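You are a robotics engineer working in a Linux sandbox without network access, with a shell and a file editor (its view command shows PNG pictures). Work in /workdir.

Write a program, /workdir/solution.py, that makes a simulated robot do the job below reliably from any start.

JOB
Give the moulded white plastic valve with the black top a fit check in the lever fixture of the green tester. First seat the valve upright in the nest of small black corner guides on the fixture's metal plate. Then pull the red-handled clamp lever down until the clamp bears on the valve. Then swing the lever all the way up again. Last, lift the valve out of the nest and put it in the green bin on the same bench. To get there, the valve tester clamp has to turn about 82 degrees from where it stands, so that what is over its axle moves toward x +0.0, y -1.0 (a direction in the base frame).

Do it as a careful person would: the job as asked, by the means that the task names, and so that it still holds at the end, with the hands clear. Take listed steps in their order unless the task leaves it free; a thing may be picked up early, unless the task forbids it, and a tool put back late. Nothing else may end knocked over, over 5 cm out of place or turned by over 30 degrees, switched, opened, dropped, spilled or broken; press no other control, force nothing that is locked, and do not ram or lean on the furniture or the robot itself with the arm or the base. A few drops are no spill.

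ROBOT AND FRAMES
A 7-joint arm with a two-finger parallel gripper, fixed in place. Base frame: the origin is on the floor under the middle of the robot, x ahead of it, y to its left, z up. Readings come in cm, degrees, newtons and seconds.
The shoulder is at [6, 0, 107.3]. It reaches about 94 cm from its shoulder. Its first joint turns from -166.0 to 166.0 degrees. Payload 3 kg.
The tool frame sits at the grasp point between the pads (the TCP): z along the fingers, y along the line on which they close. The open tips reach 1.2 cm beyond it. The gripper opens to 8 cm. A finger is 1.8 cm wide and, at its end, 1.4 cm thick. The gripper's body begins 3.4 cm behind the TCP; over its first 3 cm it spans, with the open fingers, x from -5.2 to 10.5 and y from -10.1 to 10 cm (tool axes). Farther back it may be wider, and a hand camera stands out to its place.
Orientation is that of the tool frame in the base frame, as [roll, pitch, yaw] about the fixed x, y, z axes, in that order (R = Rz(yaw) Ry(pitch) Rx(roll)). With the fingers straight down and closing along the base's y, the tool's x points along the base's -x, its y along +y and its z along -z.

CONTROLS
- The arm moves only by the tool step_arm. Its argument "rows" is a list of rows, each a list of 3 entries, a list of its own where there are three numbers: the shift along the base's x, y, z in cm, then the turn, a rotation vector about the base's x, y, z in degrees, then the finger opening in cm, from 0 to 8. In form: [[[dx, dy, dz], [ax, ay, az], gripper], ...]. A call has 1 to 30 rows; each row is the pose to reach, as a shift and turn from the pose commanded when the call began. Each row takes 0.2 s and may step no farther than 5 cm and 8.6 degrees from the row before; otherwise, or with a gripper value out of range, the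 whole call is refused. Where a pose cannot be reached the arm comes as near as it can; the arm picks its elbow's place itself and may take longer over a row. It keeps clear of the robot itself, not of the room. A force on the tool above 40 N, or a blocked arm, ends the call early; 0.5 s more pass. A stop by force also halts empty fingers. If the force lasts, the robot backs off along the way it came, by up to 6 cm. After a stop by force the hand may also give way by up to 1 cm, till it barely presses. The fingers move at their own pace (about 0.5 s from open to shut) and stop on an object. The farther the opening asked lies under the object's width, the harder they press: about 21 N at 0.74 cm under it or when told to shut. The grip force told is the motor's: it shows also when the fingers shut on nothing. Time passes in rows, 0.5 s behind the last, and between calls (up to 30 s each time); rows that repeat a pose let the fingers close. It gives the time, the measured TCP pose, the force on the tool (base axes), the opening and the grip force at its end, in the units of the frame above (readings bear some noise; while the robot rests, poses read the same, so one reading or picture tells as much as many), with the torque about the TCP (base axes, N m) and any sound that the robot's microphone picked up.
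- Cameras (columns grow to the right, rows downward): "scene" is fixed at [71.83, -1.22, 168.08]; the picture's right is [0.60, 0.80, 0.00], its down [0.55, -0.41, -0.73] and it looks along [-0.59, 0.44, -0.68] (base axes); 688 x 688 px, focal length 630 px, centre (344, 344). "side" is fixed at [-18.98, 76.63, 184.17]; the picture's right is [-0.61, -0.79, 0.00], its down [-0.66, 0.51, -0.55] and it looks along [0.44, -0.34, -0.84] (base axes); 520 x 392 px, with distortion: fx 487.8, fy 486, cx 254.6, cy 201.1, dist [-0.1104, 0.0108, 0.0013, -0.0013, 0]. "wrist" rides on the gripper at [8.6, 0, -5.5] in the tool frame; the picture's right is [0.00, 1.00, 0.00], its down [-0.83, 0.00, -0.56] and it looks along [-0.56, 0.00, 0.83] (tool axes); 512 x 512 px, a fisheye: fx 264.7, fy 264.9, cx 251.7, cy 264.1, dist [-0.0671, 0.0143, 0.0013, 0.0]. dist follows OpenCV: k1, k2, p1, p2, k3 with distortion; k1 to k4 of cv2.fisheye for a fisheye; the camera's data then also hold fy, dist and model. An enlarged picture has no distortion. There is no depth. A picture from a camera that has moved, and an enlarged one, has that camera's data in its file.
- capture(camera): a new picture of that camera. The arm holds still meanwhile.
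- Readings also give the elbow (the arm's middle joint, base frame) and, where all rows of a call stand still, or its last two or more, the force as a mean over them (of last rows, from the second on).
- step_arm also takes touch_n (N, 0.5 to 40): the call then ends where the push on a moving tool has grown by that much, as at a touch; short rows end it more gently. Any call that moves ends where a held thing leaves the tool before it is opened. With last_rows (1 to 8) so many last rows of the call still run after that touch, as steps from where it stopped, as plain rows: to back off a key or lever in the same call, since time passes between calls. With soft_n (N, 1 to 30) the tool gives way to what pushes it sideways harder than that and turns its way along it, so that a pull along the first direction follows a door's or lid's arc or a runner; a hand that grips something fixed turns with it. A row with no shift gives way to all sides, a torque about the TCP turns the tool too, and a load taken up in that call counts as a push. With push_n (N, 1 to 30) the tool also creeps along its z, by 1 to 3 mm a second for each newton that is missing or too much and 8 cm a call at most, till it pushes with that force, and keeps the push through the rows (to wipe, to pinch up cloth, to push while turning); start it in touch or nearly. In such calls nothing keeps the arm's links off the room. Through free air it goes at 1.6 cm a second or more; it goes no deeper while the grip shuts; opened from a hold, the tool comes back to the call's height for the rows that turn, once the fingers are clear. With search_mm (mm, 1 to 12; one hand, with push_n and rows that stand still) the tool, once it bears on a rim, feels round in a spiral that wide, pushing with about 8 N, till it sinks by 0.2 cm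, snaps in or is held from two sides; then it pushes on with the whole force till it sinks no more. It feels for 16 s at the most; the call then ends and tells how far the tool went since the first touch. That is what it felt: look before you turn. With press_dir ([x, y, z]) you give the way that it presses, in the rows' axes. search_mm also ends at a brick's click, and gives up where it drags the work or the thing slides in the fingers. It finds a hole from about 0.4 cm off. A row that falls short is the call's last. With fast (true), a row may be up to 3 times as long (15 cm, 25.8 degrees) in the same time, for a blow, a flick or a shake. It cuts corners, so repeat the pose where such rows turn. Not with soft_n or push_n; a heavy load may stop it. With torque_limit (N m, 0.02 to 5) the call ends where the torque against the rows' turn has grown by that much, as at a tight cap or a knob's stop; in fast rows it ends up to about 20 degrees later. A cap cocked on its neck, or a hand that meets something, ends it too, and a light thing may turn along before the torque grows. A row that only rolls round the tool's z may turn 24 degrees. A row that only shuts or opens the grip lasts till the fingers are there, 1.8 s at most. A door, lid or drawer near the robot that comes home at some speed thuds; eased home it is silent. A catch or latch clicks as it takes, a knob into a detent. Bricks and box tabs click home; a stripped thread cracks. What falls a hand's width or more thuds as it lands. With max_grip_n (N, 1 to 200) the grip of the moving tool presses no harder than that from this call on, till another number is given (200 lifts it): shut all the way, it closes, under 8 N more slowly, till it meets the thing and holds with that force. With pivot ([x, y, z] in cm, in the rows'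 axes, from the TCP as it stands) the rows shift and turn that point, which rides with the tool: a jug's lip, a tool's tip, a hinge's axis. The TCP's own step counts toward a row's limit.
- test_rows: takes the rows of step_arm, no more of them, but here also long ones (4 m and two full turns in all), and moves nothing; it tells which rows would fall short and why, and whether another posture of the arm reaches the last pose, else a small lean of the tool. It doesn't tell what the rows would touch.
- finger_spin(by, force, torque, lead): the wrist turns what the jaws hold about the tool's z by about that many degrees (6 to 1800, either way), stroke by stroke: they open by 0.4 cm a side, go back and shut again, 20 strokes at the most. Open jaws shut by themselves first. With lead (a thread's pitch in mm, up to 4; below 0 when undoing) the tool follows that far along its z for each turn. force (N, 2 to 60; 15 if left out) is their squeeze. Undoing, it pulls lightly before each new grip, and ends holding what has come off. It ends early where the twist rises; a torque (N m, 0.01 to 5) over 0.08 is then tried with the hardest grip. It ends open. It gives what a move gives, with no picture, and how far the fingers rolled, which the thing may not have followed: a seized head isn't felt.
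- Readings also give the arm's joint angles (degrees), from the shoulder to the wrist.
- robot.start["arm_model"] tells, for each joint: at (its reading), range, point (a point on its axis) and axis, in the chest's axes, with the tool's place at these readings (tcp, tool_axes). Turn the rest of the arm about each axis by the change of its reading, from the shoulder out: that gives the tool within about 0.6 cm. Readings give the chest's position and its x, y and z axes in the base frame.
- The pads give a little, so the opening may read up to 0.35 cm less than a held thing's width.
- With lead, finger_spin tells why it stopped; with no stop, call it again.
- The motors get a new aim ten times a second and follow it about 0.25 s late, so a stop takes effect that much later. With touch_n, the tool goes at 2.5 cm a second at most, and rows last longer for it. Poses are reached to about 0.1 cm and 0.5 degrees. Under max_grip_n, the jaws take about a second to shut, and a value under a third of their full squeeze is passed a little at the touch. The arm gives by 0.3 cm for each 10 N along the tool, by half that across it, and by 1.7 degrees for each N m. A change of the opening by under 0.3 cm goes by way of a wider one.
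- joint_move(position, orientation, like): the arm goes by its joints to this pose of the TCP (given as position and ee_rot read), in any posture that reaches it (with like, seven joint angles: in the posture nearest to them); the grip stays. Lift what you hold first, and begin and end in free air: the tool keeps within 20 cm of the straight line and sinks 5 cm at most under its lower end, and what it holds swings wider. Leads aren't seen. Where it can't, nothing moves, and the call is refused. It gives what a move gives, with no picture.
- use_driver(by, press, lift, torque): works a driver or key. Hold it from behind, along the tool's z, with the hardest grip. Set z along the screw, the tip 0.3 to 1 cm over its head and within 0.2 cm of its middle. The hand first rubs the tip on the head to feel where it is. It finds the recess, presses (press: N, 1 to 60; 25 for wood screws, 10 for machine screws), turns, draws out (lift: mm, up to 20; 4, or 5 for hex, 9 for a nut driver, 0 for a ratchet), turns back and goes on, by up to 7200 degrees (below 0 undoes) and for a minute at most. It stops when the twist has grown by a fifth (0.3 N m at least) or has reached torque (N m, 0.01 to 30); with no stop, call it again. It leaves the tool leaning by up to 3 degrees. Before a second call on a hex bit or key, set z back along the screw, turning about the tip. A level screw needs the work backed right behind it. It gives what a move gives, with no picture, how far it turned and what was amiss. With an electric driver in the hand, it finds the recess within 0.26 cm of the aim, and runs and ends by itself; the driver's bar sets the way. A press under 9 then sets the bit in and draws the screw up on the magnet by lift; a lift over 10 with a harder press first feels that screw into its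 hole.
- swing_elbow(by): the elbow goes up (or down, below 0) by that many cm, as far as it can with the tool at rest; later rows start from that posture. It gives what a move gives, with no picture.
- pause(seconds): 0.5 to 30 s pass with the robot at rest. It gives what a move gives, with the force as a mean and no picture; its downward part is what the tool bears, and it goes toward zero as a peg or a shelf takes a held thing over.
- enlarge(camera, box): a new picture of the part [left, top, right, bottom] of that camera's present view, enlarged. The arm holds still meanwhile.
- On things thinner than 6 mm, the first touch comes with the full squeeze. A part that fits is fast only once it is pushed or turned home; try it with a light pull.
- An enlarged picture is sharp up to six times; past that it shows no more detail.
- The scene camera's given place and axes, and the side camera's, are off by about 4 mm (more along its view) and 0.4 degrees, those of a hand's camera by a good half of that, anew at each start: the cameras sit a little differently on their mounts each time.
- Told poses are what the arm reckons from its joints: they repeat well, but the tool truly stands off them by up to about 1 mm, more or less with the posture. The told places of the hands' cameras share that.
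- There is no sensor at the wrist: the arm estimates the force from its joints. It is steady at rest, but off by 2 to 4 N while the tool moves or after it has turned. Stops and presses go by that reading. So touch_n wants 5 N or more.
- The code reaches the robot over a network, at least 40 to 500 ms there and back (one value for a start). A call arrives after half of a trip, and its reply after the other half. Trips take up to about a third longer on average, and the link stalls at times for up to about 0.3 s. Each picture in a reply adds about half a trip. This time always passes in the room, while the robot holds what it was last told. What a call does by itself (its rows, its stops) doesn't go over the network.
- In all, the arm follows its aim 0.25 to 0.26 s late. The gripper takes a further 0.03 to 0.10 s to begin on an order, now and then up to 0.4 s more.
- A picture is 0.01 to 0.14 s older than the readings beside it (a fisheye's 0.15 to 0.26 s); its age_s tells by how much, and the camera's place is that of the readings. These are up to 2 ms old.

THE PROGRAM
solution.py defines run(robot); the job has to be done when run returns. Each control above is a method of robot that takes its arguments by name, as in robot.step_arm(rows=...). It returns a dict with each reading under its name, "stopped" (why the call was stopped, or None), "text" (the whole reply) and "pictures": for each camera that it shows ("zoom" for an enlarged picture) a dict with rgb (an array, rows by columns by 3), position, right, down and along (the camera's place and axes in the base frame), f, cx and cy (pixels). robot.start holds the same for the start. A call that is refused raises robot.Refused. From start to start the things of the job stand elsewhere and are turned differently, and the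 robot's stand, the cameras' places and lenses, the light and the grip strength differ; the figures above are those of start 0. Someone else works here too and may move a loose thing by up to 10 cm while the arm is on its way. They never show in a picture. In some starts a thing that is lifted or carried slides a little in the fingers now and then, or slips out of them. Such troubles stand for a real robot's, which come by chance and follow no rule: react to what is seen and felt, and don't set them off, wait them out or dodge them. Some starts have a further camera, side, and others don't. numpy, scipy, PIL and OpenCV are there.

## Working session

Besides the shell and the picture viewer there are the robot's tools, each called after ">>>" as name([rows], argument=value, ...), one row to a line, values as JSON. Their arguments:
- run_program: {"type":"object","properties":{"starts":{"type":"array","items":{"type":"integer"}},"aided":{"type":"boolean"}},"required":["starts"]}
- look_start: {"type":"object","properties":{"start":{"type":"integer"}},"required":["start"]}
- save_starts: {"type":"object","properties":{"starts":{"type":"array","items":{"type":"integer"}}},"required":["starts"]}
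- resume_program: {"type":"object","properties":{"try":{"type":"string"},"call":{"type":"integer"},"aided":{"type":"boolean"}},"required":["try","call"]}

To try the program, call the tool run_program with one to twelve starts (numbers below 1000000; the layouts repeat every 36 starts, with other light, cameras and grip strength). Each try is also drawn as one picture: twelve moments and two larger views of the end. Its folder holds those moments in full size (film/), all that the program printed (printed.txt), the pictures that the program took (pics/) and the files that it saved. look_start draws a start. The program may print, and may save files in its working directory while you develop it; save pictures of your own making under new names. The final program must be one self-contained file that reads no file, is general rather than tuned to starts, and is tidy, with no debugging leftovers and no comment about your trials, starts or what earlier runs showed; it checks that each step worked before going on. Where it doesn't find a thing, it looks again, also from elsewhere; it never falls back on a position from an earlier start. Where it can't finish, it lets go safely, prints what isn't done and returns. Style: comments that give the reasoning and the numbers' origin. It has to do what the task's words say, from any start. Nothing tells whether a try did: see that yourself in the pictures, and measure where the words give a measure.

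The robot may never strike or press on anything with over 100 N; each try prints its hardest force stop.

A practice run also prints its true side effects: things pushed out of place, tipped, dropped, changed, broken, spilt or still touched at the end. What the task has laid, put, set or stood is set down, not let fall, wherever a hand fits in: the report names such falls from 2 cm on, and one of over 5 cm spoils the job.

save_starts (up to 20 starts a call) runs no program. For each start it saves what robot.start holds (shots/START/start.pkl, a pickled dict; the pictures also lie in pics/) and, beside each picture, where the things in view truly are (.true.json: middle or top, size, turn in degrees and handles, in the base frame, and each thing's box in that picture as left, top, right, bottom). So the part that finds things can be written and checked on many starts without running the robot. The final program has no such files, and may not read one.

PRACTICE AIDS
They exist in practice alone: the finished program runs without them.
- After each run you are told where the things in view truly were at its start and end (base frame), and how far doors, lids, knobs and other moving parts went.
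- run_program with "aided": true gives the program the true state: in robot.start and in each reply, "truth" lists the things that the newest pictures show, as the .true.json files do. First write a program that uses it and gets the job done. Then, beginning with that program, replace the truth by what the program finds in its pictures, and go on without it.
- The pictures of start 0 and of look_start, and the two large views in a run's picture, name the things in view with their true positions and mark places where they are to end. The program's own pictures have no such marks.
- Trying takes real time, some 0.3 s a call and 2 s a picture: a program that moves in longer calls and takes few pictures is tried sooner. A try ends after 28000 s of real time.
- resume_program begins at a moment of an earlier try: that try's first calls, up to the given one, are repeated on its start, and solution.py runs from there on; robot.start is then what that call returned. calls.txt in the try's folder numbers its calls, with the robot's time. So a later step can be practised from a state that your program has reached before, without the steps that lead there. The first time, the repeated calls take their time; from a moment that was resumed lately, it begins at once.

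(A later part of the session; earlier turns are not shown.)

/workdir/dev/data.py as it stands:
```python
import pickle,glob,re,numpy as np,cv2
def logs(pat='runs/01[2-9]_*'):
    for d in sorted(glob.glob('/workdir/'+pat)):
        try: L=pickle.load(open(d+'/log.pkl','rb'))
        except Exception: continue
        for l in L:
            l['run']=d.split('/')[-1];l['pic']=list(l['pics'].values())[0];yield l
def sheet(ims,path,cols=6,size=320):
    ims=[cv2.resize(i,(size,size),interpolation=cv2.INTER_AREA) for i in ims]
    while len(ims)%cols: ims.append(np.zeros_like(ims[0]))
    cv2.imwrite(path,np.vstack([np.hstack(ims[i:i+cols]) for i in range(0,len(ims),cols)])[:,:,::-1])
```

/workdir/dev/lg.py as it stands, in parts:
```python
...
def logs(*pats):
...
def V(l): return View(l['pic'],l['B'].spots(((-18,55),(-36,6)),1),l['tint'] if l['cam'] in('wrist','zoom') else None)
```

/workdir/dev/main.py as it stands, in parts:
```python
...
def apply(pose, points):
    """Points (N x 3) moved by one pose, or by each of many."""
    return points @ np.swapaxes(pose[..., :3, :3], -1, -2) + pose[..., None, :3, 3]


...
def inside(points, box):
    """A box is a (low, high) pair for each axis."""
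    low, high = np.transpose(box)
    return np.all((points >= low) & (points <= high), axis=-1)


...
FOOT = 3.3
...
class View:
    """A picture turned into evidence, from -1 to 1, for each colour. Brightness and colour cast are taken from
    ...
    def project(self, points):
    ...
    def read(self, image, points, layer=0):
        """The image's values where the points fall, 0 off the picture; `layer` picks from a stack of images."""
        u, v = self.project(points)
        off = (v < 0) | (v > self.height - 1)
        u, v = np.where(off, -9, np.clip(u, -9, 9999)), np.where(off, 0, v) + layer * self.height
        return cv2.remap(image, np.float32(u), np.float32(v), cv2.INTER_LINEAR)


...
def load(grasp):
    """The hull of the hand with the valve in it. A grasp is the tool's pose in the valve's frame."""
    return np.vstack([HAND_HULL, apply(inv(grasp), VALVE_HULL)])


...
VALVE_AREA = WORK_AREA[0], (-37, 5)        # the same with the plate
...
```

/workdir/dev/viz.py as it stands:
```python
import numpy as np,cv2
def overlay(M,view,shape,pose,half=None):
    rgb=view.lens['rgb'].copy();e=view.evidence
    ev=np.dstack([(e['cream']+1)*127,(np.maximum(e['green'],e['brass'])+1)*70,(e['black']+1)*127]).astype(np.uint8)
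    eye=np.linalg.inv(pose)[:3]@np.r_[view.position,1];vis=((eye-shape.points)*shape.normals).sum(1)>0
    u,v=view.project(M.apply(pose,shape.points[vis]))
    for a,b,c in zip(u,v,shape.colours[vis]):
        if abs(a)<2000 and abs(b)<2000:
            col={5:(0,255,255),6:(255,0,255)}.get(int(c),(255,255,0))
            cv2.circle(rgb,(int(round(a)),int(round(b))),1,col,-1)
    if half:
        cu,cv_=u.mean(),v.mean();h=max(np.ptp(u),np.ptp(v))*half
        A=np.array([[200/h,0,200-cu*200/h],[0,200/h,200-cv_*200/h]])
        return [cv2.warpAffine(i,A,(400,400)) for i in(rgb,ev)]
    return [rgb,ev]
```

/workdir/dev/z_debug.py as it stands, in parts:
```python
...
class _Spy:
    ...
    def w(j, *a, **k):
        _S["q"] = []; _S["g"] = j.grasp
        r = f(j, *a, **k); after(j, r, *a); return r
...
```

```bash
cd /workdir && sed -n 330,700p dev/c_job.py; cat dev/z_debug.py; cat dev/lg.py; ls runs
```

```text
                    return False
            if self.holding():
                close, wide = self.look(), self.look("scene")
                self.check_grasp(close)
                self.track_loose_things(close.without_hand())
                self.track_loose_things(wide)
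        return False

    def let_go(self):
        """Open the hand and draw it back; a valve still in it is first lowered onto what is under it."""
        arm = self.arm
        if self.holding():
            drop = self.bench.floors().rise(arm.pose @ inv(self.grasp), VALVE_HULL)
            if drop < -1.4:
                arm.feel(raised(arm.pose, drop - 1), force=6)
            self.valve = arm.pose @ inv(self.grasp)
        self.grasp = None
        arm.fingers(OPEN)
        arm.follow(standoff(arm.pose))

    def bring(self, places, arrived):
        """Move the valve till it has been set down in one of the places, not dropped there, and is seen to stay."""
        for attempt in range(ATTEMPTS):
            if self.valve is None:
                self.search_valve()
            # Where no one grasp serves both ends, the valve is stood up at a free place and taken anew. Where there
            # is no room even for that, it is first moved there as it lies.
            as_it_lies = partial(self.free_places, RESTS[np.argmax(RESTS[:, 2, :3] @ self.valve[2, :3])])
            for goal in (places, self.free_places, as_it_lies):
                plan = self.choose_grasp(goal())
                if plan:
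                    break
            if not plan:
                # It may have been seen wrongly, so it is sought anew, from one side and the other. Failing that, it
                # is slid out of its corner.
                way = self.choose_drag() if attempt % 2 else None
                if way:
                    self.drag(*way)
                else:
                    self.travel(self.bench.nest @ self.outlooks(self.valve)[attempt // 2 % 2])
                    self.search_valve()
            elif self.pick(*plan):
                placed = self.carry(goal)
                if not placed and not self.carry(self.free_places):
                    self.carry(as_it_lies)
                self.let_go()
                if placed and goal is places and arrived():
                    return
        raise Trouble("the hand cannot take the valve, or cannot get it to its place")

    # ------------------------------------------------ working the lever
    def on_handle(self, angle, radius=GRIP_RADIUS, aside=0.0):
        """The fingers pinch the handle from its sides and let it turn between the pads. While the lever is up, a
        lean of 30 keeps the wrist from under the shelf; less of it, lower down, folds the arm less."""
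        point = (lever(angle) @ shift(aside, -radius))[:3, 3]
        return self.bench.nest @ shift(*point) @ hand(np.interp(angle, (0, LEVER_UP), (22, 30)))

    def off_handle(self):
        return moved(self.on_handle(self.angle) @ shift(z=-5), -3 * self.bench.nest[:3, 1])

    def sight_lever(self):
        """The cameras' errors come to 5 degrees of the lever, so they overrule what is known only by more than 7."""
        angles = np.arange(-5, 95, 0.5)
        poses = [self.bench.nest @ lever(angle) for angle in angles]
        scores, matches = agreement(HANDLE, [self.look(), self.look("scene")], poses)
        best = scores.argmax()
        if matches[best] > SEEN and abs(angles[best] - self.angle) > 7:
            self.angle = angles[best]

    def has_handle(self):
        return 1.6 < self.arm.width < 2.8  # it is 2.2 thick

    def take_handle(self):
        if self.travel(self.off_handle()):
            self.sight_lever()
            if self.arm.follow(self.off_handle(), self.on_handle(self.angle), step=1.0, touch_n=10):
                self.arm.fingers(0, squeeze=20)  # light enough for the handle to turn between the pads

    def leave_handle(self):
        self.arm.fingers(OPEN)
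        self.arm.follow(self.off_handle())
        self.sight_lever()

    def feel_lever(self):
        """Note the lever's angle from where the hand is; the hand's place and the force in the lever's frame."""
        _, y, z = (inv(self.bench.nest @ PIVOT) @ self.arm.pose)[:3, 3]
        self.angle = np.degrees(np.arctan2(z, -y))
        frame = self.bench.nest @ lever(self.angle)
        return (inv(frame) @ self.arm.pose)[:3, 3], self.arm.force @ frame[:3, :3]

    def arc(self, by):
        """The way on by so many degrees. The axle is known to some millimetres only, so each arc begins where the
        hand is and yields to the strain on it: 0.02 cm per N, the arm's own give, beyond the reading's 4 N error."""
        place, force = self.feel_lever()
        aside, inward, _ = place + 0.02 * (force - np.clip(force, -4, 4))
        return [self.on_handle(self.angle + a, -inward, aside) for a in np.linspace(0, by, int(abs(by) / 4) + 2)[1:]]

    def swing(self, end):
        """Swing the lever toward this angle till it is stopped; False if the handle is lost or nothing stops it."""
        way = np.sign(end - LEVER_UP / 2)
        for _ in range(25):
            _, force = self.feel_lever()
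            left = way * (end - self.angle)
            if not self.has_handle() or left < -LEVER_SLACK:
                return False
            if way * force[2] < -8:  # more than the reading's error and the lever's friction together
                self.arm.rest(1.0)
                return True
            # The last 3 degrees go one at a time: against a stop, each adds about 7 N.
            self.arm.follow(*self.arc(way * np.clip(left - 3, 1, 18)), touch_n=25)
        return False

    def work_lever(self, end):
        """True if the lever has met a stop at about this angle."""
        for _ in range(3):
            if not self.has_handle():
                self.take_handle()
            if self.swing(end):
                return abs(self.angle - end) < LEVER_SLACK
            self.leave_handle()
        return False

    def lower_lever(self):
        return self.work_lever(0)  # the clamp meets the valve's top with the lever about level

    def raise_lever(self):
        for _ in range(2):
            stopped = self.work_lever(LEVER_UP)
            self.leave_handle()
            if stopped and self.angle > LEVER_UP - LEVER_SLACK:
                return
        raise Trouble("the lever does not go all the way up")

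    # ------------------------------------------------ the steps in their order
    def check_fit(self):
        """The clamp has borne on the valve if it was stopped there, and the valve was seated before and after."""
        for _ in range(3):
            self.done = 0
            self.bring(self.nest_places, self.seated)
            self.done = 1
            bore = self.lower_lever()
            self.done += bore
            self.raise_lever()
            if self.seated() and bore:
                self.done = 3
                return
        raise Trouble("the clamp does not come down on the valve")

    def store_valve(self):
        for outlook in OUTLOOKS if self.bench.bin is None else self.outlooks(self.bench.bin):
            self.find_loose_things(self.look_from(outlook))
            if self.bench.bin is not None:
                self.bring(self.bin_places, self.binned)
                self.done = 4
                return
        raise Trouble("the bin is not to be seen")


def run(robot):
    job = Job(robot)
    try:
        job.find_fixture()
        job.check_fit()
        job.store_valve()
    except (Trouble, robot.Refused) as why:
        print(f"Stopped: {why}. Not done: {'; '.join(STEPS[job.done:])}.")
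        if job.arm.opening < OPEN:
            job.let_go()


# ======== debug tail
import pickle, time
np.set_printoptions(precision=1, suppress=True)
_LOG, _T, _S, _P = [], {}, {"clock": 0}, []
def _say(*a, loud=False):
    line = "%5.0f " % _S["clock"] + " ".join(("%.2f" % x if isinstance(x, (float, np.floating)) else str(x)) for x in a)
    _P.append(line)
    if loud: print(line)
class _Spy:
    def __init__(s, r): 
        s.r, s.Refused, s.start = r, r.Refused, r.start
        if r.start.get("clock", 0) > 1:
            s.start = dict(r.pause(seconds=.5), pictures={c: r.capture(camera=c)["pictures"][c] for c in ("scene", "wrist")})
        s.see(s.start)
    def see(s, r):
        _S["clock"] = r.get("clock", _S["clock"]); _S["text"] = r.get("text", "")
        for t in r.get("truth", []):
            if t.get("centre", [0, 0, 0])[2] < 125: _T[t["name"]] = t
    def __getattr__(s, n):
        def call(**k):
            r = getattr(s.r, n)(**k); s.see(r); j = _S.get("job")
            if n in ("capture", "enlarge"):
                import sys; tag = [f for f in (sys._getframe(i).f_code.co_name for i in range(2, 5)) if f not in ("w", "look", "zoom")][0]
                _LOG.append(dict(tag=tag, pics=r["pictures"], T=dict(_T), tool=j.arm.pose, tint=j.tint, grasp=j.grasp, clock=_S["clock"],
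                                 bench=j.bench and (j.bench.nest, j.bench.bin, j.bench.cuff), valve=j.valve))
            elif n == "test_rows":
                if r.get("would fall short"): _say("  short", str(r["would fall short"])[:110])
            elif r.get("stopped") and "changed by" not in r["stopped"]: _say("STOP", r["stopped"][:60], np.array(r["position"]), loud=True)
            return r
        return call
def _loc(j, p):
    if p is None: return None
    l = inv(j.bench.nest) @ p
    return "%s yaw %.0f tilt %.0f" % (l[:3, 3], np.degrees(np.arctan2(l[1, 0], l[0, 0])), np.degrees(np.arccos(np.clip(l[2, 2], -1, 1))))
def _err(p, name, key="centre", sym=180):
    t = _T.get(name)
    if not t or p is None: return ""
    return "err %s %.0f" % ((p[:3, 3] - t[key])[:2], (np.degrees(np.arctan2(p[1, 0], p[0, 0])) - t["yaw"] + sym / 2) % sym - sym / 2) + (" ttilt %s" % t["tilt"] if t.get("tilt") else "")
def _wrap(name, after):
    f = getattr(Job, name)
    def w(j, *a, **k):
        _S["q"] = []; _S["g"] = j.grasp
        r = f(j, *a, **k); after(j, r, *a); return r
    setattr(Job, name, w)
_fit = fit
def fit(*a, **k):
    r = _fit(*a, **k); _S.setdefault("q", []).append(round(float(r[1]), 2)); _S["fit"] = r[0]; return r
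def _g(g):
    z = g[:3, 2]; side = np.degrees(np.arctan2(-g[1, 1], -g[0, 1])); zl = turn("z", -side)[:3, :3] @ z
    return "side %.0f lean %.0f at %s" % (side, np.degrees(np.arctan2(zl[1], -zl[2])), g[:3, 3])
def _held(j, r, *a):
    t = _T.get("solenoid valve"); c = inv(j.arm.pose); f = min(both_ways(_S["fit"]), key=lambda p: norm(between(p, j.arm.pose @ inv(j.grasp))[1]))
    _say("held", _S["q"], "fit", (c @ f)[:3, 3], _g(inv(f) @ j.arm.pose)[:18], "true", t and apply(c, np.array([t["centre"]]))[0], t and t["tilt"], "tcp", _loc(j, j.arm.pose)[:20], "ADOPTED" if j.grasp is not _S["g"] else "", loud=j.grasp is not _S["g"])
def _loose(j, r, *a):
    b = j.bench; now = (b.bin, b.cuff); old = _S.get("loose", (None, None)); _S["loose"] = now
    mv = any(o is not None and norm(between(o, n)[0]) > 1.5 for o, n in zip(old, now))
    if mv or len(_S["q"]) == 4 or any(o is not n for o, n in zip(old, now)):
        _say("loose", _S["q"], "bin", _loc(j, b.bin), _err(b.bin, "parts bin", sym=360), "cuff", b.cuff is not None and (inv(b.nest) @ b.cuff)[:2, 3], "MOVED" * mv, loud=mv)
_wrap("fit_nest", lambda j, r, *a: _say("nest", _S["q"], _err(j.bench.nest, "valve tester nest", "top", 360)))
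_wrap("find_loose_things", _loose); _wrap("track_loose_things", _loose)
_wrap("sight_valve", lambda j, r, *a: _say("valve", _S["q"], _loc(j, j.valve), _err(j.valve, "solenoid valve"), loud=j.valve is None or j.valve[2, 2] < .99))
_wrap("check_grasp", _held)
_wrap("choose_grasp", lambda j, r, *a: _say("grasp", r is not None and (_g(r[0]), round(twist(j.valve @ r[1])), "skew", round(norm(between(*r)[1]))), len(a[0]), loud=r is not None and ("lean 14 " not in _g(r[0]) or not near(*r, 1, 1))))
_wrap("choose_drag", lambda j, r, *a: _say("drag", r and (r[1], (j.valve @ r[0])[:3, 2]), loud=True))
_wrap("drag", lambda j, r, *a: _say("dragged", j.arm.stopped, loud=True))
_wrap("pick", lambda j, r, *a: _say("pick", r, j.arm.width, j.arm.joints.round(), cramp(j.arm.pose), loud=not r))
_wrap("carry", lambda j, r, *a: _say("carry", r, j.arm.width, _loc(j, j.arm.pose)[:22], j.arm.force, loud=not r))
_wrap("sight_lever", lambda j, r, *a: _say("lever", j.angle, _T.get("valve tester clamp", {}).get("now")))
_wrap("arc", lambda j, r, *a: _say("  arc", j.angle, a[0], *j.feel_lever(), j.arm.width))
_wrap("swing", lambda j, r, *a: _say("swing", r, j.angle, j.feel_lever()[1], j.arm.width, j.arm.joints.round(), loud=not r))
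_wrap("seated", lambda j, r, *a: _say("seated", r, loud=not r))
_wrap("binned", lambda j, r, *a: _say("binned", r, loud=not r))
_follow = Arm.follow
def _f(a, *w, **k):
    r = _follow(a, *w, **k)
    if not r and not a.stopped: _say("SHORT", a.joints.round(), _S["text"][:0], between(a.pose, w[-1])[0], loud=True)
    return r
Arm.follow = _f
_wrap("look_from", lambda j, r, *a: _say("joints", j.arm.joints.round()))
_init, _run = Job.__init__, run
def _newinit(j, r): _S["job"] = j; _init(j, r)
Job.__init__ = _newinit
def run(robot):
    t = time.process_time()
    try: _run(_Spy(robot))
    finally:
        _say("cpu", time.process_time() - t)
        pickle.dump(_LOG, open("log.pkl", "wb")); open("trace.txt", "w").write("\n".join(_P) + "\n")
import sys,time,pickle,glob; sys.path.insert(0,'/workdir/dev')
import main as M
from main import *
from data import sheet
from viz import overlay
np.set_printoptions(precision=2,suppress=True,linewidth=200)
def P(t,dz=0,key='centre'): return shift(*t[key])@turn('z',t.get('yaw',0))@shift(z=dz)
def logs(*pats):
    for pat in pats:
      for d in sorted(glob.glob('/workdir/runs/'+pat)):
        try: L=pickle.load(open(d+'/log.pkl','rb'))
        except Exception: continue
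        for l in L:
            if 'bench' not in l: break
            l['run']=d.split('/')[-1];l['cam'],l['pic']=list(l['pics'].items())[0]
            if l['bench']:
                l['B']=B=Bench(l['bench'][0]);B.bin,B.cuff=l['bench'][1:]
            yield l
def V(l): return View(l['pic'],l['B'].spots(((-18,55),(-36,6)),1),l['tint'] if l['cam'] in('wrist','zoom') else None)
003_start2
004_start24
005_start24
006_start0
006_start13
006_start17
006_start26
006_start28
006_start29
006_start4
006_start5
007_start0
007_start26
008_start0
012_start12
012_start25
012_start47
012_start6
013_start12
013_start47
013_start71
013_start79
014_start0
014_start12
014_start47
014_start71
014_start79
015_start2
015_start71
016_start24
016_start79
017_start79
018_start21
018_start25
018_start26
018_start33
018_start4
018_start71
019_start1
019_start10
019_start11
019_start14
019_start15
019_start16
019_start25
019_start26
019_start3
019_start7
019_start8
019_start9
020_start14
021_start1
021_start11
021_start14
021_start18
021_start19
021_start20
021_start22
021_start23
021_start27
021_start30
022_start1
023_start27
024_start1
024_start14
024_start27
024_start31
024_start32
024_start34
024_start35
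024_start36
024_start37
024_start38
024_start39
024_start40
025_start39
025_start41
025_start42
025_start43
025_start44
025_start45
025_start46
025_start48
025_start49
025_start50
025_start51
025_start52
027_start53
027_start54
027_start55
027_start56
027_start567890
027_start57
027_start58
027_start59
027_start60
027_start800070
028_start54
029_start54
030_start54
031_start61
031_start62
031_start63
031_start64
031_start65
031_start66
031_start67
031_start68
031_start69
031_start70
031_start72
031_start73
```

```bash
cd /workdir && cat runs/031_start68/trace.txt | cut -c1-190 | grep -v "  arc" | head -150
```

```text
   10 joints [ 55. -19.   7. 121.   2.  78. -27.]
   10 nest [0.62] err [-0.1 -0.1] -0
   17 nest [0.54] err [-0.1  0. ] -0
   23 joints [ 55. -18.   6. 120.   2.  78. -30.]
   23 loose [0.89, 0.9, 0.67, 0.67] bin [ 17.1 -23.9  -2. ] yaw -176 tilt 0 err [-0.5  1. ] 179 cuff [ -5.2 -25. ] 
   23 valve [0.4, 0.59] [  4.9 -37.    2.8] yaw -180 tilt 53 err [11.6 -5.2] 15
   23 grasp ('side -0 lean 14 at [-0.  -0.3  2.8]', 198, 'skew', 15) 2
   40 valve [0.01, 0.01, 0.02] None 
   40 pick False 6.01 [  80.  -19.   14.  162.  -46.   70. -131.] 1.92
   55 joints [ 56. -32.  17. 143.  10.  68. -24.]
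   55 loose [0.87, 0.87, 0.66, 0.7] bin [ 17.4 -24.1  -2. ] yaw 4 tilt 0 err [-0.3  0.8] -1 cuff [ -5.5 -25.1] 
   55 valve [0.36, 0.36, 0.45] None 
   55 valve [0.25, 0.25, 0.37] None 
   55 valve [0.18, 0.26, 0.29] None 
   69 joints [ 49. -18.  11. 120.   4.  78. -31.]
   69 loose [0.89, 0.89, 0.61, 0.61] bin [ 17.1 -23.9  -2. ] yaw -176 tilt 0 err [-0.5  1. ] 180 cuff [ -5.5 -25.1] 
   69 valve [0.06, 0.06, 0.11] None 
   69 valve [0.39, 0.56] [  4.8 -37.    2.8] yaw 175 tilt 53 err [11.6 -5.2] 10
   69 grasp ('side -0 lean 14 at [-0.  -0.3  2.8]', 192, 'skew', 15) 2
   87 valve [0.03, 0.02, 0.02] None 
   87 pick False 6.01 [  74.  -20.   19.  163.  -44.   68. -129.] 2.17
  102 joints [ 52. -33.  20. 143.  12.  69. -25.]
  102 loose [0.86, 0.86, 0.67, 0.7] bin [ 17.4 -23.9  -2. ] yaw 4 tilt 0 err [-0.3  0.9] -0 cuff [ -5.5 -25. ] 
  102 valve [0.37, 0.37, 0.47] None 
  102 valve [0.18, 0.25, 0.25, 0.25] None 
  102 valve [0.52, 0.52, 0.6] [ -7.  -31.5   1.3] yaw 163 tilt 0 err [-0.2  0.3] -2
  102 grasp ('side -0 lean 14 at [0.  0.  1.5]', 175, 'skew', 0) 2
  123 valve [0.53, 0.53] [ -6.7 -32.    1.3] yaw 169 tilt 0 err [ 0.1 -0.2] 4
  132 pick True 3.20 [  83.  -18.   -7.  159.   -3.   53. -179.] 0.00
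  135 held [0.55, 0.58] fit [ 0.1 -0.   1.9] side 0 lean 17 at  true [ 0.6 -0.1  1.6] 1 tcp [-14.8 -27.7   6.6]  
  141 held [0.44, 0.49] fit [0.3 0.1 1.8] side -0 lean 22 at true [0.5 0.1 1.5] 0 tcp [-10.3 -19.2   7. ]  
  148 held [0.48, 0.55] fit [-0.   0.1  1.9] side -0 lean 16 at true [0.5 0.  1.5] 0 tcp [ -5.6 -11.    7.4]  
  154 held [0.64, 0.62] fit [0.5 0.3 1.3] side -0 lean 11 at true [0.5 0.  1.5] 0 tcp [-0.  -0.5  8.1] yaw 
  161 carry True 3.20 [-0.   0.   4.9] yaw - [-0.9 -1.8  1. ]
  166 valve [0.68, 0.68] [-0.2  0.1  3.3] yaw -2 tilt 0 err [-0.1  0.2] -1
  166 seated True
  172 lever 85.00 85.00
  202 swing True 0.28 [ 2.4 -0.5 12.5] 2.20 [ 87.   3. -11. 142.  22.  15. -34.]
  205 SHORT [ 86.  -3. -11. 140.  14.  21. -26.]  [0.  0.3 0.8]
  224 swing True 85.30 [  1.4  -2.7 -10.6] 2.20 [ 84.  12.  -7. 103.  13.  36. -20.]
  227 lever 85.30 85.00
  233 valve [0.69, 0.69] [-0.2  0.1  3.3] yaw -2 tilt 0 err [-0.1  0.2] -2
  233 seated True
  239 joints [ 76. -18. -12. 120.  -4.  78. -25.]
  239 loose [0.89, 0.89, 0.69, 0.69] bin [ 17.2 -23.8  -2. ] yaw -177 tilt 0 err [-0.5  1. ] 179 cuff [ -5.1 -24.9] 
  239 grasp ('side -0 lean 14 at [0.  0.  1.5]', 10, 'skew', 0) 54
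  248 valve [0.67, 0.67] [-0.2  0.2  3.3] yaw 0 tilt 0 err [-0.2  0.3] 1
  256 pick True 3.20 [ 81.  18.  -3. 117.   7.  31. -18.] 0.00
  259 held [0.64, 0.61] fit [0.9 0.2 0.7] side -0 lean 1 at  true [0.7 0.  1.4] 0 tcp [ -3.3 -11.6   7.6]  
  265 held [0.57, 0.6] fit [0.4 0.2 1.7] side -0 lean 16 at true [0.7 0.1 1.5] 0 tcp [  6.7 -18.   10.4]  
  271 held [0.74, 0.76] fit [0.5 0.2 1.5] side -0 lean 17 at true [ 0.7 -0.   1.4] 0 tcp [ 16.8 -24.1   6.3]  
  278 carry True 3.20 [ 17.2 -23.8   3.2] ya [ 0.1 -0.7  0.4]
  285 joints [ 80. -18. -15. 120.  -5.  77. -24.]
  285 loose [0.76, 0.76, 0.72, 0.72] bin [ 17.5 -23.6  -2. ] yaw -177 tilt 0 err [-0.2  1.3] 178 cuff [ -5.2 -25. ] 
  285 valve [0.34, 0.37] [ 16.7 -23.8   1.6] yaw -55 tilt 0 err [-0.2  0.1] 0
  285 valve [-0.05, 0.04] None 
  285 valve [0.4, 0.54] [  4.9 -37.    2.8] yaw 180 tilt 52 err [-12. -13.] 56
  285 binned False
  285 grasp ('side 180 lean -14 at [-0.  -0.3  2.8]', 17, 'skew', 15) 54
  298 valve [0.1, 0.1, 0.12] None 
  298 pick False 5.98 [ 73. -22.  20. 163. -44.  67.  46.] 2.57
  305 joints [ 87. -31. -10. 143.  -6.  68. -10.]
  305 loose [0.74, 0.73, 0.57, 0.57] bin [ 16.9 -24.5  -2. ] yaw 4 tilt 0 err [-0.8  0.4] -0 cuff [ -5.2 -25. ] 
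  305 valve [0.46, 0.47] [ 16.6 -23.8   1.6] yaw -56 tilt 0 err [-0.2  0.2] -1
  305 valve [0.37, 0.37, 0.44] [ -5.1 -37.   -0.4] yaw -43 tilt 90 err [-22. -13.] 13
  305 valve [0.29, 0.3, 0.39] None 
  315 joints [ 84. -18. -19. 120.  -6.  78. -23.]
  315 loose [0.75, 0.75, 0.67, 0.67] bin [ 17.2 -24.   -2. ] yaw -176 tilt 0 err [-0.5  0.9] 179 cuff [ -5.1 -25. ] 
  315 valve [0.03, 0.03, 0.09] None 
  315 valve [0.42, 0.43] [ 16.7 -23.8   1.6] yaw -55 tilt 0 err [-0.2  0.2] 0
  315 valve [0.44, 0.44, 0.43] None 
  327 joints [ 70.   5. -32. 101.   3.  74. -53.]
  327 loose [0.76, 0.76, 0.74, 0.74] bin [ 18.  -24.7  -2. ] yaw 4 tilt 0 err [0.4 0.2] -0 cuff [ -5.2 -24.9] 
  327 valve [0.38, 0.52] [ 22.6 -37.    2.3] yaw 118 tilt 85 err [  5.7 -13. ] -6
  327 grasp False 54
  327 grasp False 180
  327 grasp False 180
  336 joints [ 86. -18. -21. 119.  -6.  78. -22.]
  336 loose [0.76, 0.76, 0.76, 0.76] bin [ 17.2 -24.   -2. ] yaw -176 tilt 0 err [-0.5  0.9] 179 cuff [ -5.2 -24.9] 
  336 valve [0.5, 0.51] [ 16.7 -23.8   1.6] yaw -55 tilt 0 err [-0.2  0.1] 1
  336 valve [-0.05, -0.03] None 
  336 valve [0.26, 0.26, 0.27] None 
  346 joints [ 88. -31. -11. 143.  -6.  68.  -9.]
  346 loose [0.75, 0.75, 0.74, 0.76] bin [ 17.5 -24.7  -2. ] yaw 2 tilt 0 err [-0.1  0.2] -2 cuff [ -5.5 -24.9] 
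  346 valve [0.5, 0.5] [ 16.5 -23.9   1.6] yaw -58 tilt 0 err [-0.4  0.1] -2
  346 valve [0.25, 0.25, 0.27] None 
  346 valve [0.2, 0.2, 0.24] None 
  361 joints [ 73.   6. -35. 101.   3.  75. -53.]
  361 loose [0.77, 0.77, 0.74, 0.74] bin [ 18.  -24.7  -2. ] yaw 4 tilt 0 err [0.3 0.2] -0 cuff [ -5.1 -24.9] 
  361 valve [0.47, 0.47] [ 16.8 -23.6   1.6] yaw 123 tilt 0 err [-0.1  0.4] -1
  361 valve [0.35, 0.52] [ 22.3 -37.    2.4] yaw 130 tilt 80 err [  5.4 -13. ] 6
  361 grasp False 54
  361 grasp False 180
  361 grasp False 180
  361 drag (array([ 0.9, -4.9,  0. ]), array([ 0.,  0., -1.]))
  373 valve [0.1, 0.2] None 
  373 dragged None
  380 joints [ 74.   6. -37. 101.   4.  74. -53.]
  380 loose [0.75, 0.76, 0.73, 0.73] bin [ 18.  -24.7  -2. ] yaw 4 tilt 0 err [0.3 0.2] -0 cuff [ -5.2 -25. ] 
  380 valve [0.47, 0.55] [ 24.1 -37.    0.9] yaw -12 tilt 120 err [  7.2 -13. ] 44
  380 valve [0.5, 0.5, 0.55] None 
  380 valve [0.48, 0.48] [ 16.7 -23.6   1.6] yaw -55 tilt 0 err [-0.2  0.3] 1
  396 joints [ 86. -19. -21. 120.  -7.  78. -22.]
  396 loose [0.76, 0.77, 0.71, 0.71] bin [ 17.2 -24.   -2. ] yaw -176 tilt 0 err [-0.5  0.9] 180 cuff [ -5.2 -25. ] 
  396 valve [0.48, 0.51] [ 16.7 -23.8   1.6] yaw -55 tilt 0 err [-0.2  0.1] 0
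  396 valve [-0.04, 0.03] None 
  396 valve [0.33, 0.38, 0.38, 0.45] None 
  414 joints [ 90. -32. -13. 143.  -8.  68.  -8.]
  414 loose [0.74, 0.74, 0.63, 0.63] bin [ 17.4 -24.5  -2. ] yaw 4 tilt 0 err [-0.2  0.4] 0 cuff [ -5.2 -25. ] 
  414 valve [0.47, 0.46] [ 16.5 -23.9   1.6] yaw -58 tilt 0 err [-0.4  0.1] -2
  414 valve [0.36, 0.36, 0.45] None 
  414 valve [0.23, 0.23, 0.36] None 
  414 grasp ('side -0 lean 0 at [0.  0.  1.5]', -17, 'skew', 0) 54
  435 valve [0.67, 0.69] [ 16.8 -23.6   1.6] yaw -58 tilt 0 err [-0.   0.3] -2
  444 pick True 3.20 [ 72.   4. -20. 137.   2.  39.  19.] 0.00
  446 held [0.59, 0.68] fit [-0.4  0.3  1.9] side -0 lean 4 at  true [0.  0.  1.5] 0 tcp [ 17.4 -24.5   6.4]  
  454 carry True 3.20 [ 17.5 -24.4   3.1] ya [-2.   0.2  0.6]
  461 joints [ 84. -18. -19. 120.  -6.  78. -23.]
  461 loose [0.77, 0.77, 0.75, 0.75] bin [ 17.1 -23.9  -2. ] yaw -176 tilt 0 err [-0.5  1. ] 180 cuff [ -5.2 -24.9] 
  461 valve [0.36, 0.42] [ 17.2 -24.2   1.6] yaw -54 tilt 0 err [-0.2  0.2] 1
  461 valve [0.38, 0.38, 0.45] None 
  461 valve [-0.04, -0.02] None 
  482 joints [ 69.   6. -32. 101.   3.  75. -53.]
  482 loose [0.75, 0.75, 0.74, 0.74] bin [ 18.  -24.6  -2. ] yaw 3 tilt 0 err [0.3 0.3] -1 cuff [ -5.1 -24.9] 
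  482 valve [0.33, 0.49] [ 22.5 -37.    2.4] yaw 127 tilt 81 err [  5.  -12.6] 3
  482 valve [0.5, 0.5] [ 17.4 -24.1   1.6] yaw -57 tilt 0 err [-0.1  0.3] -1
  482 binned True
  482 cpu 183.69
```

```bash
cd /workdir && cat dev/e15.py; cat dev/viz.py; cat dev/ed.py; ls runs/031_start68 runs/031_start68/pics | head -30
```

```text
from lg import *
import importlib.util
sp=importlib.util.spec_from_file_location('old','/tmp/main_old.py');O=importlib.util.module_from_spec(sp);sp.loader.exec_module(O)
rng=np.random.default_rng(0);R=[]
for l in logs(*sys.argv[1:]):
    if l['tag']!='sight_valve' or (l['run']=='019_start14' and l['clock']>50): continue
    t=l['T']['solenoid valve'];G=P(t);v=V(l)
    # where the zoom was aimed
    d=v.axes[2] if l['cam']=='zoom' else None
    u=np.array([(v.width/2-v.lens['cx'])/v.lens['f'],(v.height/2-v.lens['cy'])/v.lens['f'],1])@v.axes
    aim=v.position+u*(t['centre'][2]-v.position[2])/u[2];off=norm(aim-t['centre'])
    out=[]
    for mod in(O,M):
        j=mod.Job.__new__(mod.Job);j.bench=mod.Bench(l['B'].nest);j.bench.bin=l['B'].bin
        vv=mod.View(l['pic'],l['B'].spots(((-18,55),(-36,6)),1),l['tint']);j.zoom=lambda p,r:vv
        t0=time.time();j.sight_valve(np.array(t['centre'])+np.r_[rng.normal(size=2)*.7,0] if off<6 else aim);t0=time.time()-t0
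        if j.valve is None: out+=[0,99,99,99];continue
        q=mod.agreement(mod.VALVE,[vv],[j.valve])[1,0]
        out+=[q,norm(j.valve[:3,3]-t['centre']),abs(wrap(2*(np.degrees(np.arctan2(j.valve[1,0],j.valve[0,0]))-t['yaw']))/2),abs(np.degrees(np.arccos(j.valve[2,2].clip(-1,1)))-t['tilt'])]
    R.append(out)
    if out[4]<.55 or out[5]>.9 or out[6]>6 or out[7]>5: print(l['run'],round(l['clock']),'off %.0f'%off,'tilt',t['tilt'],np.array(out))
R=np.array(R);ok=(R[:,1]<2)&(R[:,5]<2);print(len(R),ok.sum(),R[ok].mean(0),t0)
import numpy as np,cv2
def overlay(M,view,shape,pose,half=None):
    rgb=view.lens['rgb'].copy();e=view.evidence
    ev=np.dstack([(e['cream']+1)*127,(np.maximum(e['green'],e['brass'])+1)*70,(e['black']+1)*127]).astype(np.uint8)
    eye=np.linalg.inv(pose)[:3]@np.r_[view.position,1];vis=((eye-shape.points)*shape.normals).sum(1)>0
    u,v=view.project(M.apply(pose,shape.points[vis]))
    for a,b,c in zip(u,v,shape.colours[vis]):
        if abs(a)<2000 and abs(b)<2000:
            col={5:(0,255,255),6:(255,0,255)}.get(int(c),(255,255,0))
            cv2.circle(rgb,(int(round(a)),int(round(b))),1,col,-1)
    if half:
        cu,cv_=u.mean(),v.mean();h=max(np.ptp(u),np.ptp(v))*half
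        A=np.array([[200/h,0,200-cu*200/h],[0,200/h,200-cv_*200/h]])
        return [cv2.warpAffine(i,A,(400,400)) for i in(rgb,ev)]
    return [rgb,ev]
A,B,C,Z='/workdir/dev/a_see.py','/workdir/dev/b_plan.py','/workdir/dev/c_job.py','/workdir/dev/z_debug.py'
def sub(path, old, new):
    s=open(path).read(); assert s.count(old)==1,(path,old,s.count(old)); open(path,'w').write(s.replace(old,new))
def cut(path, a, b, new):
    s=open(path).read(); i=s.index(a); j=s.index(b,i); open(path,'w').write(s[:i]+new+s[j:])
runs/031_start68:
calls.txt
film
film.png
log.pkl
pics
printed.txt
solution.py
trace.txt

runs/031_start68/pics:
000_scene.json
000_scene.png
000_side.json
000_side.png
000_wrist.json
000_wrist.png
004_wrist.json
004_wrist.png
005_zoom.json
005_zoom.png
008_zoom.json
008_zoom.png
011_wrist.json
011_wrist.png
012_zoom.json
012_zoom.png
019_zoom.json
019_zoom.png
025_wrist.json
```

```bash
cd /workdir/dev && cat > e30.py <<'EOF'
from lg import *
ims=[]
for l in logs('031_start68'):
    if l['clock']>105 and not (280<l['clock']<330): continue
    if l['tag'] in('sight_valve','look_from'):
        v=V(l);rgb=l['pic']['rgb'].copy();e=v.evidence
        ev=np.dstack([(e['cream']+1)*127,(np.maximum(e['green'],e['brass'])+1)*70,(e['black']+1)*127]).astype(np.uint8)
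        t=l['T']['solenoid valve'];u,w=v.project(np.array([t['centre']]))
        cv2.circle(rgb,(int(u[0]),int(w[0])),4,(255,0,0),-1)
        cv2.putText(rgb,'%d'%l['clock'],(10,30),0,1,(255,0,0),2)
        ims+=[rgb,ev]
print(len(ims))
sheet(ims[:24],'/tmp/s.png',6,300)
EOF
python3 e30.py; cat data.py | head -40
```

```text
62
import pickle,glob,re,numpy as np,cv2
def logs(pat='runs/01[2-9]_*'):
    for d in sorted(glob.glob('/workdir/'+pat)):
        try: L=pickle.load(open(d+'/log.pkl','rb'))
        except Exception: continue
        for l in L:
            l['run']=d.split('/')[-1];l['pic']=list(l['pics'].values())[0];yield l
def sheet(ims,path,cols=6,size=320):
    ims=[cv2.resize(i,(size,size),interpolation=cv2.INTER_AREA) for i in ims]
    while len(ims)%cols: ims.append(np.zeros_like(ims[0]))
    cv2.imwrite(path,np.vstack([np.hstack(ims[i:i+cols]) for i in range(0,len(ims),cols)])[:,:,::-1])
```

View /tmp/s.png

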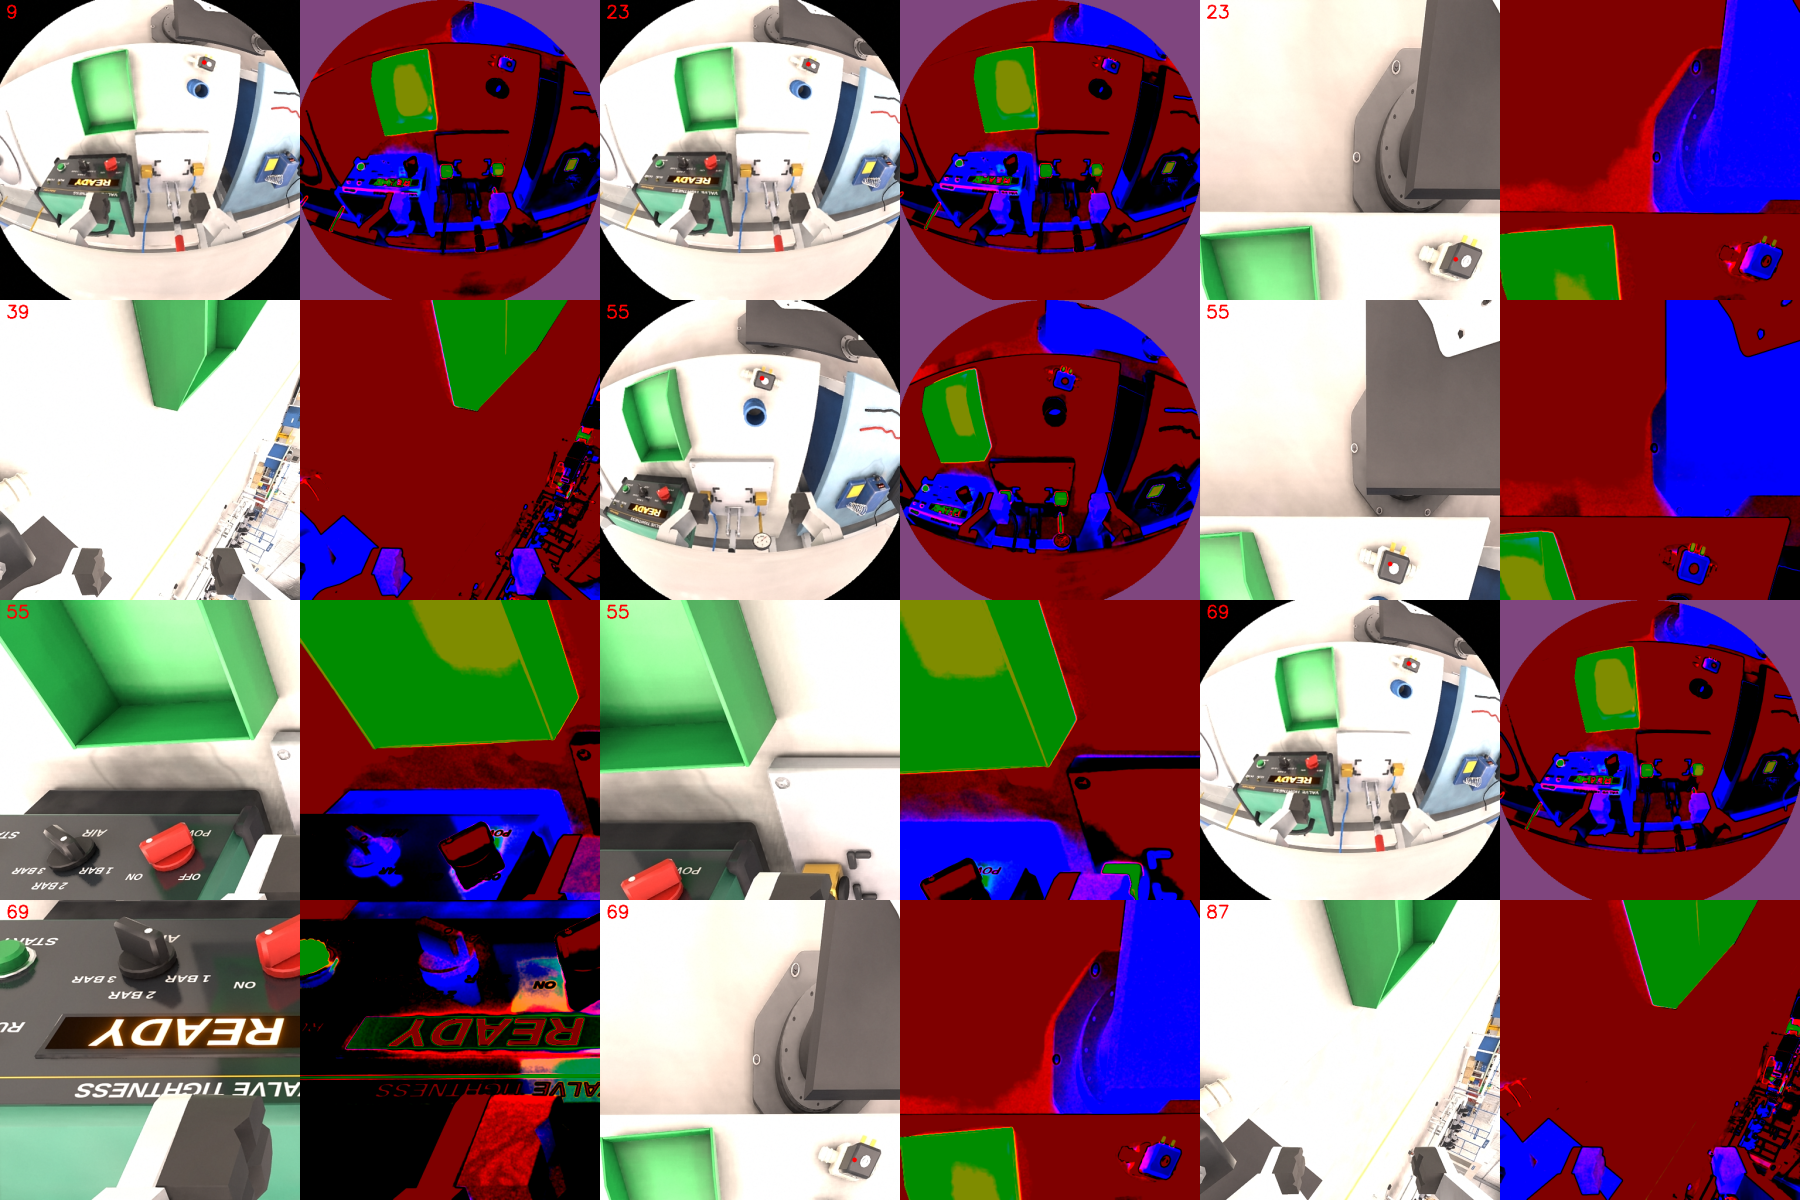

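```bash
cd /workdir/dev && cp main.py /tmp/main_old.py && cat > e31.py <<'EOF'
from lg import *
# cache per outlook picture: several cue maps read at the spots
D=[]
for l in logs('01[89]_*','02*','03*'):
    if l['tag']!='look_from' or 'solenoid valve' not in l['T']: continue
    B=l['B'];t=l['T']['solenoid valve']
    v=View(l['pic'],B.spots(((-18,55),(-36,6)),1),None)
    spots=B.spots(VALVE_AREA,1)+(0,0,FOOT)
    spots=spots[~inside(apply(inv(B.nest),spots)[:,:2],((10,60),(-10,5)))]
    c=np.array(t['centre']);loc=apply(inv(B.nest),c[None])[0]
    if not inside(loc[:2],VALVE_AREA) or loc[2]>6: continue
    cues={}
    for name in('cream','gloss','black'):
        e=v.evidence[name].clip(0)
        for s in(4,6,10,16,24):
            cues[name,s]=v.read(cv2.GaussianBlur(e,(0,0),s),spots[None])[0]
    D.append(dict(run=l['run'],clock=l['clock'],spots=spots,loc=loc,c=c,tilt=t['tilt'],cues=cues,pic=l['pic'],nest=B.nest,tool=(inv(B.nest)@l['tool'])[:3,3]))
pickle.dump(D,open('/tmp/outl.pkl','wb'));print(len(D))
EOF
python3 e31.py; cat > e32.py <<'EOF'
from lg import *
D=pickle.load(open('/tmp/outl.pkl','rb'))
F={'old':lambda c:np.minimum(c['cream',10],c['gloss',10]),
 'dog6':lambda c:c['gloss',6]-2*c['gloss',16],
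 'dog10':lambda c:c['gloss',10]-1.5*c['gloss',24],
 'dog10b':lambda c:c['gloss',10]-1.3*c['gloss',16],
 'mix':lambda c:np.minimum(c['cream',10],c['gloss',10])+.5*(c['gloss',10]-1.5*c['gloss',24]),
 'mix1':lambda c:np.minimum(c['cream',10],c['gloss',10])+1*(c['gloss',10]-1.5*c['gloss',24]),
 'mix2':lambda c:np.minimum(c['cream',10],c['gloss',10])+1*(c['gloss',10]-c['gloss',24]),
 'mix3':lambda c:np.minimum(c['cream',10]+.1,c['gloss',10]-c['gloss',24]),
 'mix4':lambda c:(c['cream',10]+.1)*(c['gloss',10]-c['gloss',24]),
 'mix5':lambda c:(c['cream',10]+.1)*(c['gloss',10]-1.5*c['gloss',24]),
}
for n,f in F.items():
    R=[]
    for d in D:
        ranked=d['spots'][np.argsort(-f(d['cues']))];r=9
        for k in range(8):
            if norm((ranked[0]-d['c'])[:2])<5: r=k;break
            ranked=ranked[norm(ranked-ranked[0],axis=1)>8]
        R.append(r)
    R=np.array(R);print(n,np.bincount(R),[(d['run'][:3]+d['run'][9:],round(d['clock']),r) for d,r in zip(D,R) if r>=3][:14])
EOF
python3 e32.py
```

```text
252
old [243   3   2   1   2   0   0   0   0   1] [('03168', 10, np.int64(3)), ('03168', 23, np.int64(4)), ('03168', 55, np.int64(9)), ('03168', 69, np.int64(4))]
dog6 [117  21  14  12  11   3   2   3   0  69] [('0221', 387, np.int64(9)), ('0221', 414, np.int64(9)), ('02327', 171, np.int64(9)), ('02327', 183, np.int64(9)), ('02327', 319, np.int64(9)), ('0241', 10, np.int64(4)), ('0241', 21, np.int64(6)), ('0241', 143, np.int64(9)), ('02414', 11, np.int64(9)), ('02414', 23, np.int64(9)), ('02414', 47, np.int64(3)), ('02414', 159, np.int64(9)), ('02427', 143, np.int64(9)), ('02431', 150, np.int64(9))]
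dog10 [152  28  16   9   7   4   3   3   0  30] [('0221', 387, np.int64(3)), ('02327', 171, np.int64(9)), ('02327', 183, np.int64(9)), ('02327', 319, np.int64(9)), ('0241', 143, np.int64(3)), ('02414', 11, np.int64(9)), ('02414', 23, np.int64(9)), ('02414', 159, np.int64(9)), ('02427', 143, np.int64(9)), ('02431', 150, np.int64(9)), ('02432', 142, np.int64(9)), ('02434', 150, np.int64(9)), ('02435', 10, np.int64(6)), ('02435', 24, np.int64(5))]
dog10b [158  24  10   4   5   2   0   0   0  49] [('0221', 387, np.int64(9)), ('0221', 414, np.int64(9)), ('02327', 171, np.int64(9)), ('02327', 183, np.int64(9)), ('02327', 319, np.int64(9)), ('0241', 143, np.int64(9)), ('02414', 11, np.int64(9)), ('02414', 23, np.int64(9)), ('02414', 159, np.int64(9)), ('02427', 143, np.int64(9)), ('02431', 150, np.int64(9)), ('02432', 142, np.int64(9)), ('02434', 150, np.int64(9)), ('02435', 167, np.int64(9))]
mix [250   0   2] []
mix1 [239  10   3] []
mix2 [238   7   4   3] [('02754', 212, np.int64(3)), ('03168', 10, np.int64(3)), ('03168', 69, np.int64(3))]
mix3 [224  21   0   0   0   0   0   1   0   6] [('02414', 159, np.int64(9)), ('02434', 150, np.int64(7)), ('02541', 150, np.int64(9)), ('027800070', 153, np.int64(9)), ('03166', 156, np.int64(9)), ('03167', 135, np.int64(9)), ('03173', 165, np.int64(9))]
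mix4 [240  10   2] []
mix5 [186  15  18   6   2   3   2   0   0  20] [('02327', 171, np.int64(9)), ('02327', 183, np.int64(9)), ('02327', 319, np.int64(9)), ('02414', 11, np.int64(9)), ('02414', 23, np.int64(9)), ('02414', 159, np.int64(9)), ('02427', 143, np.int64(9)), ('02431', 150, np.int64(6)), ('02432', 142, np.int64(5)), ('02434', 150, np.int64(9)), ('02435', 10, np.int64(3)), ('02435', 24, np.int64(4)), ('02438', 133, np.int64(9)), ('02439', 141, np.int64(3))]
```

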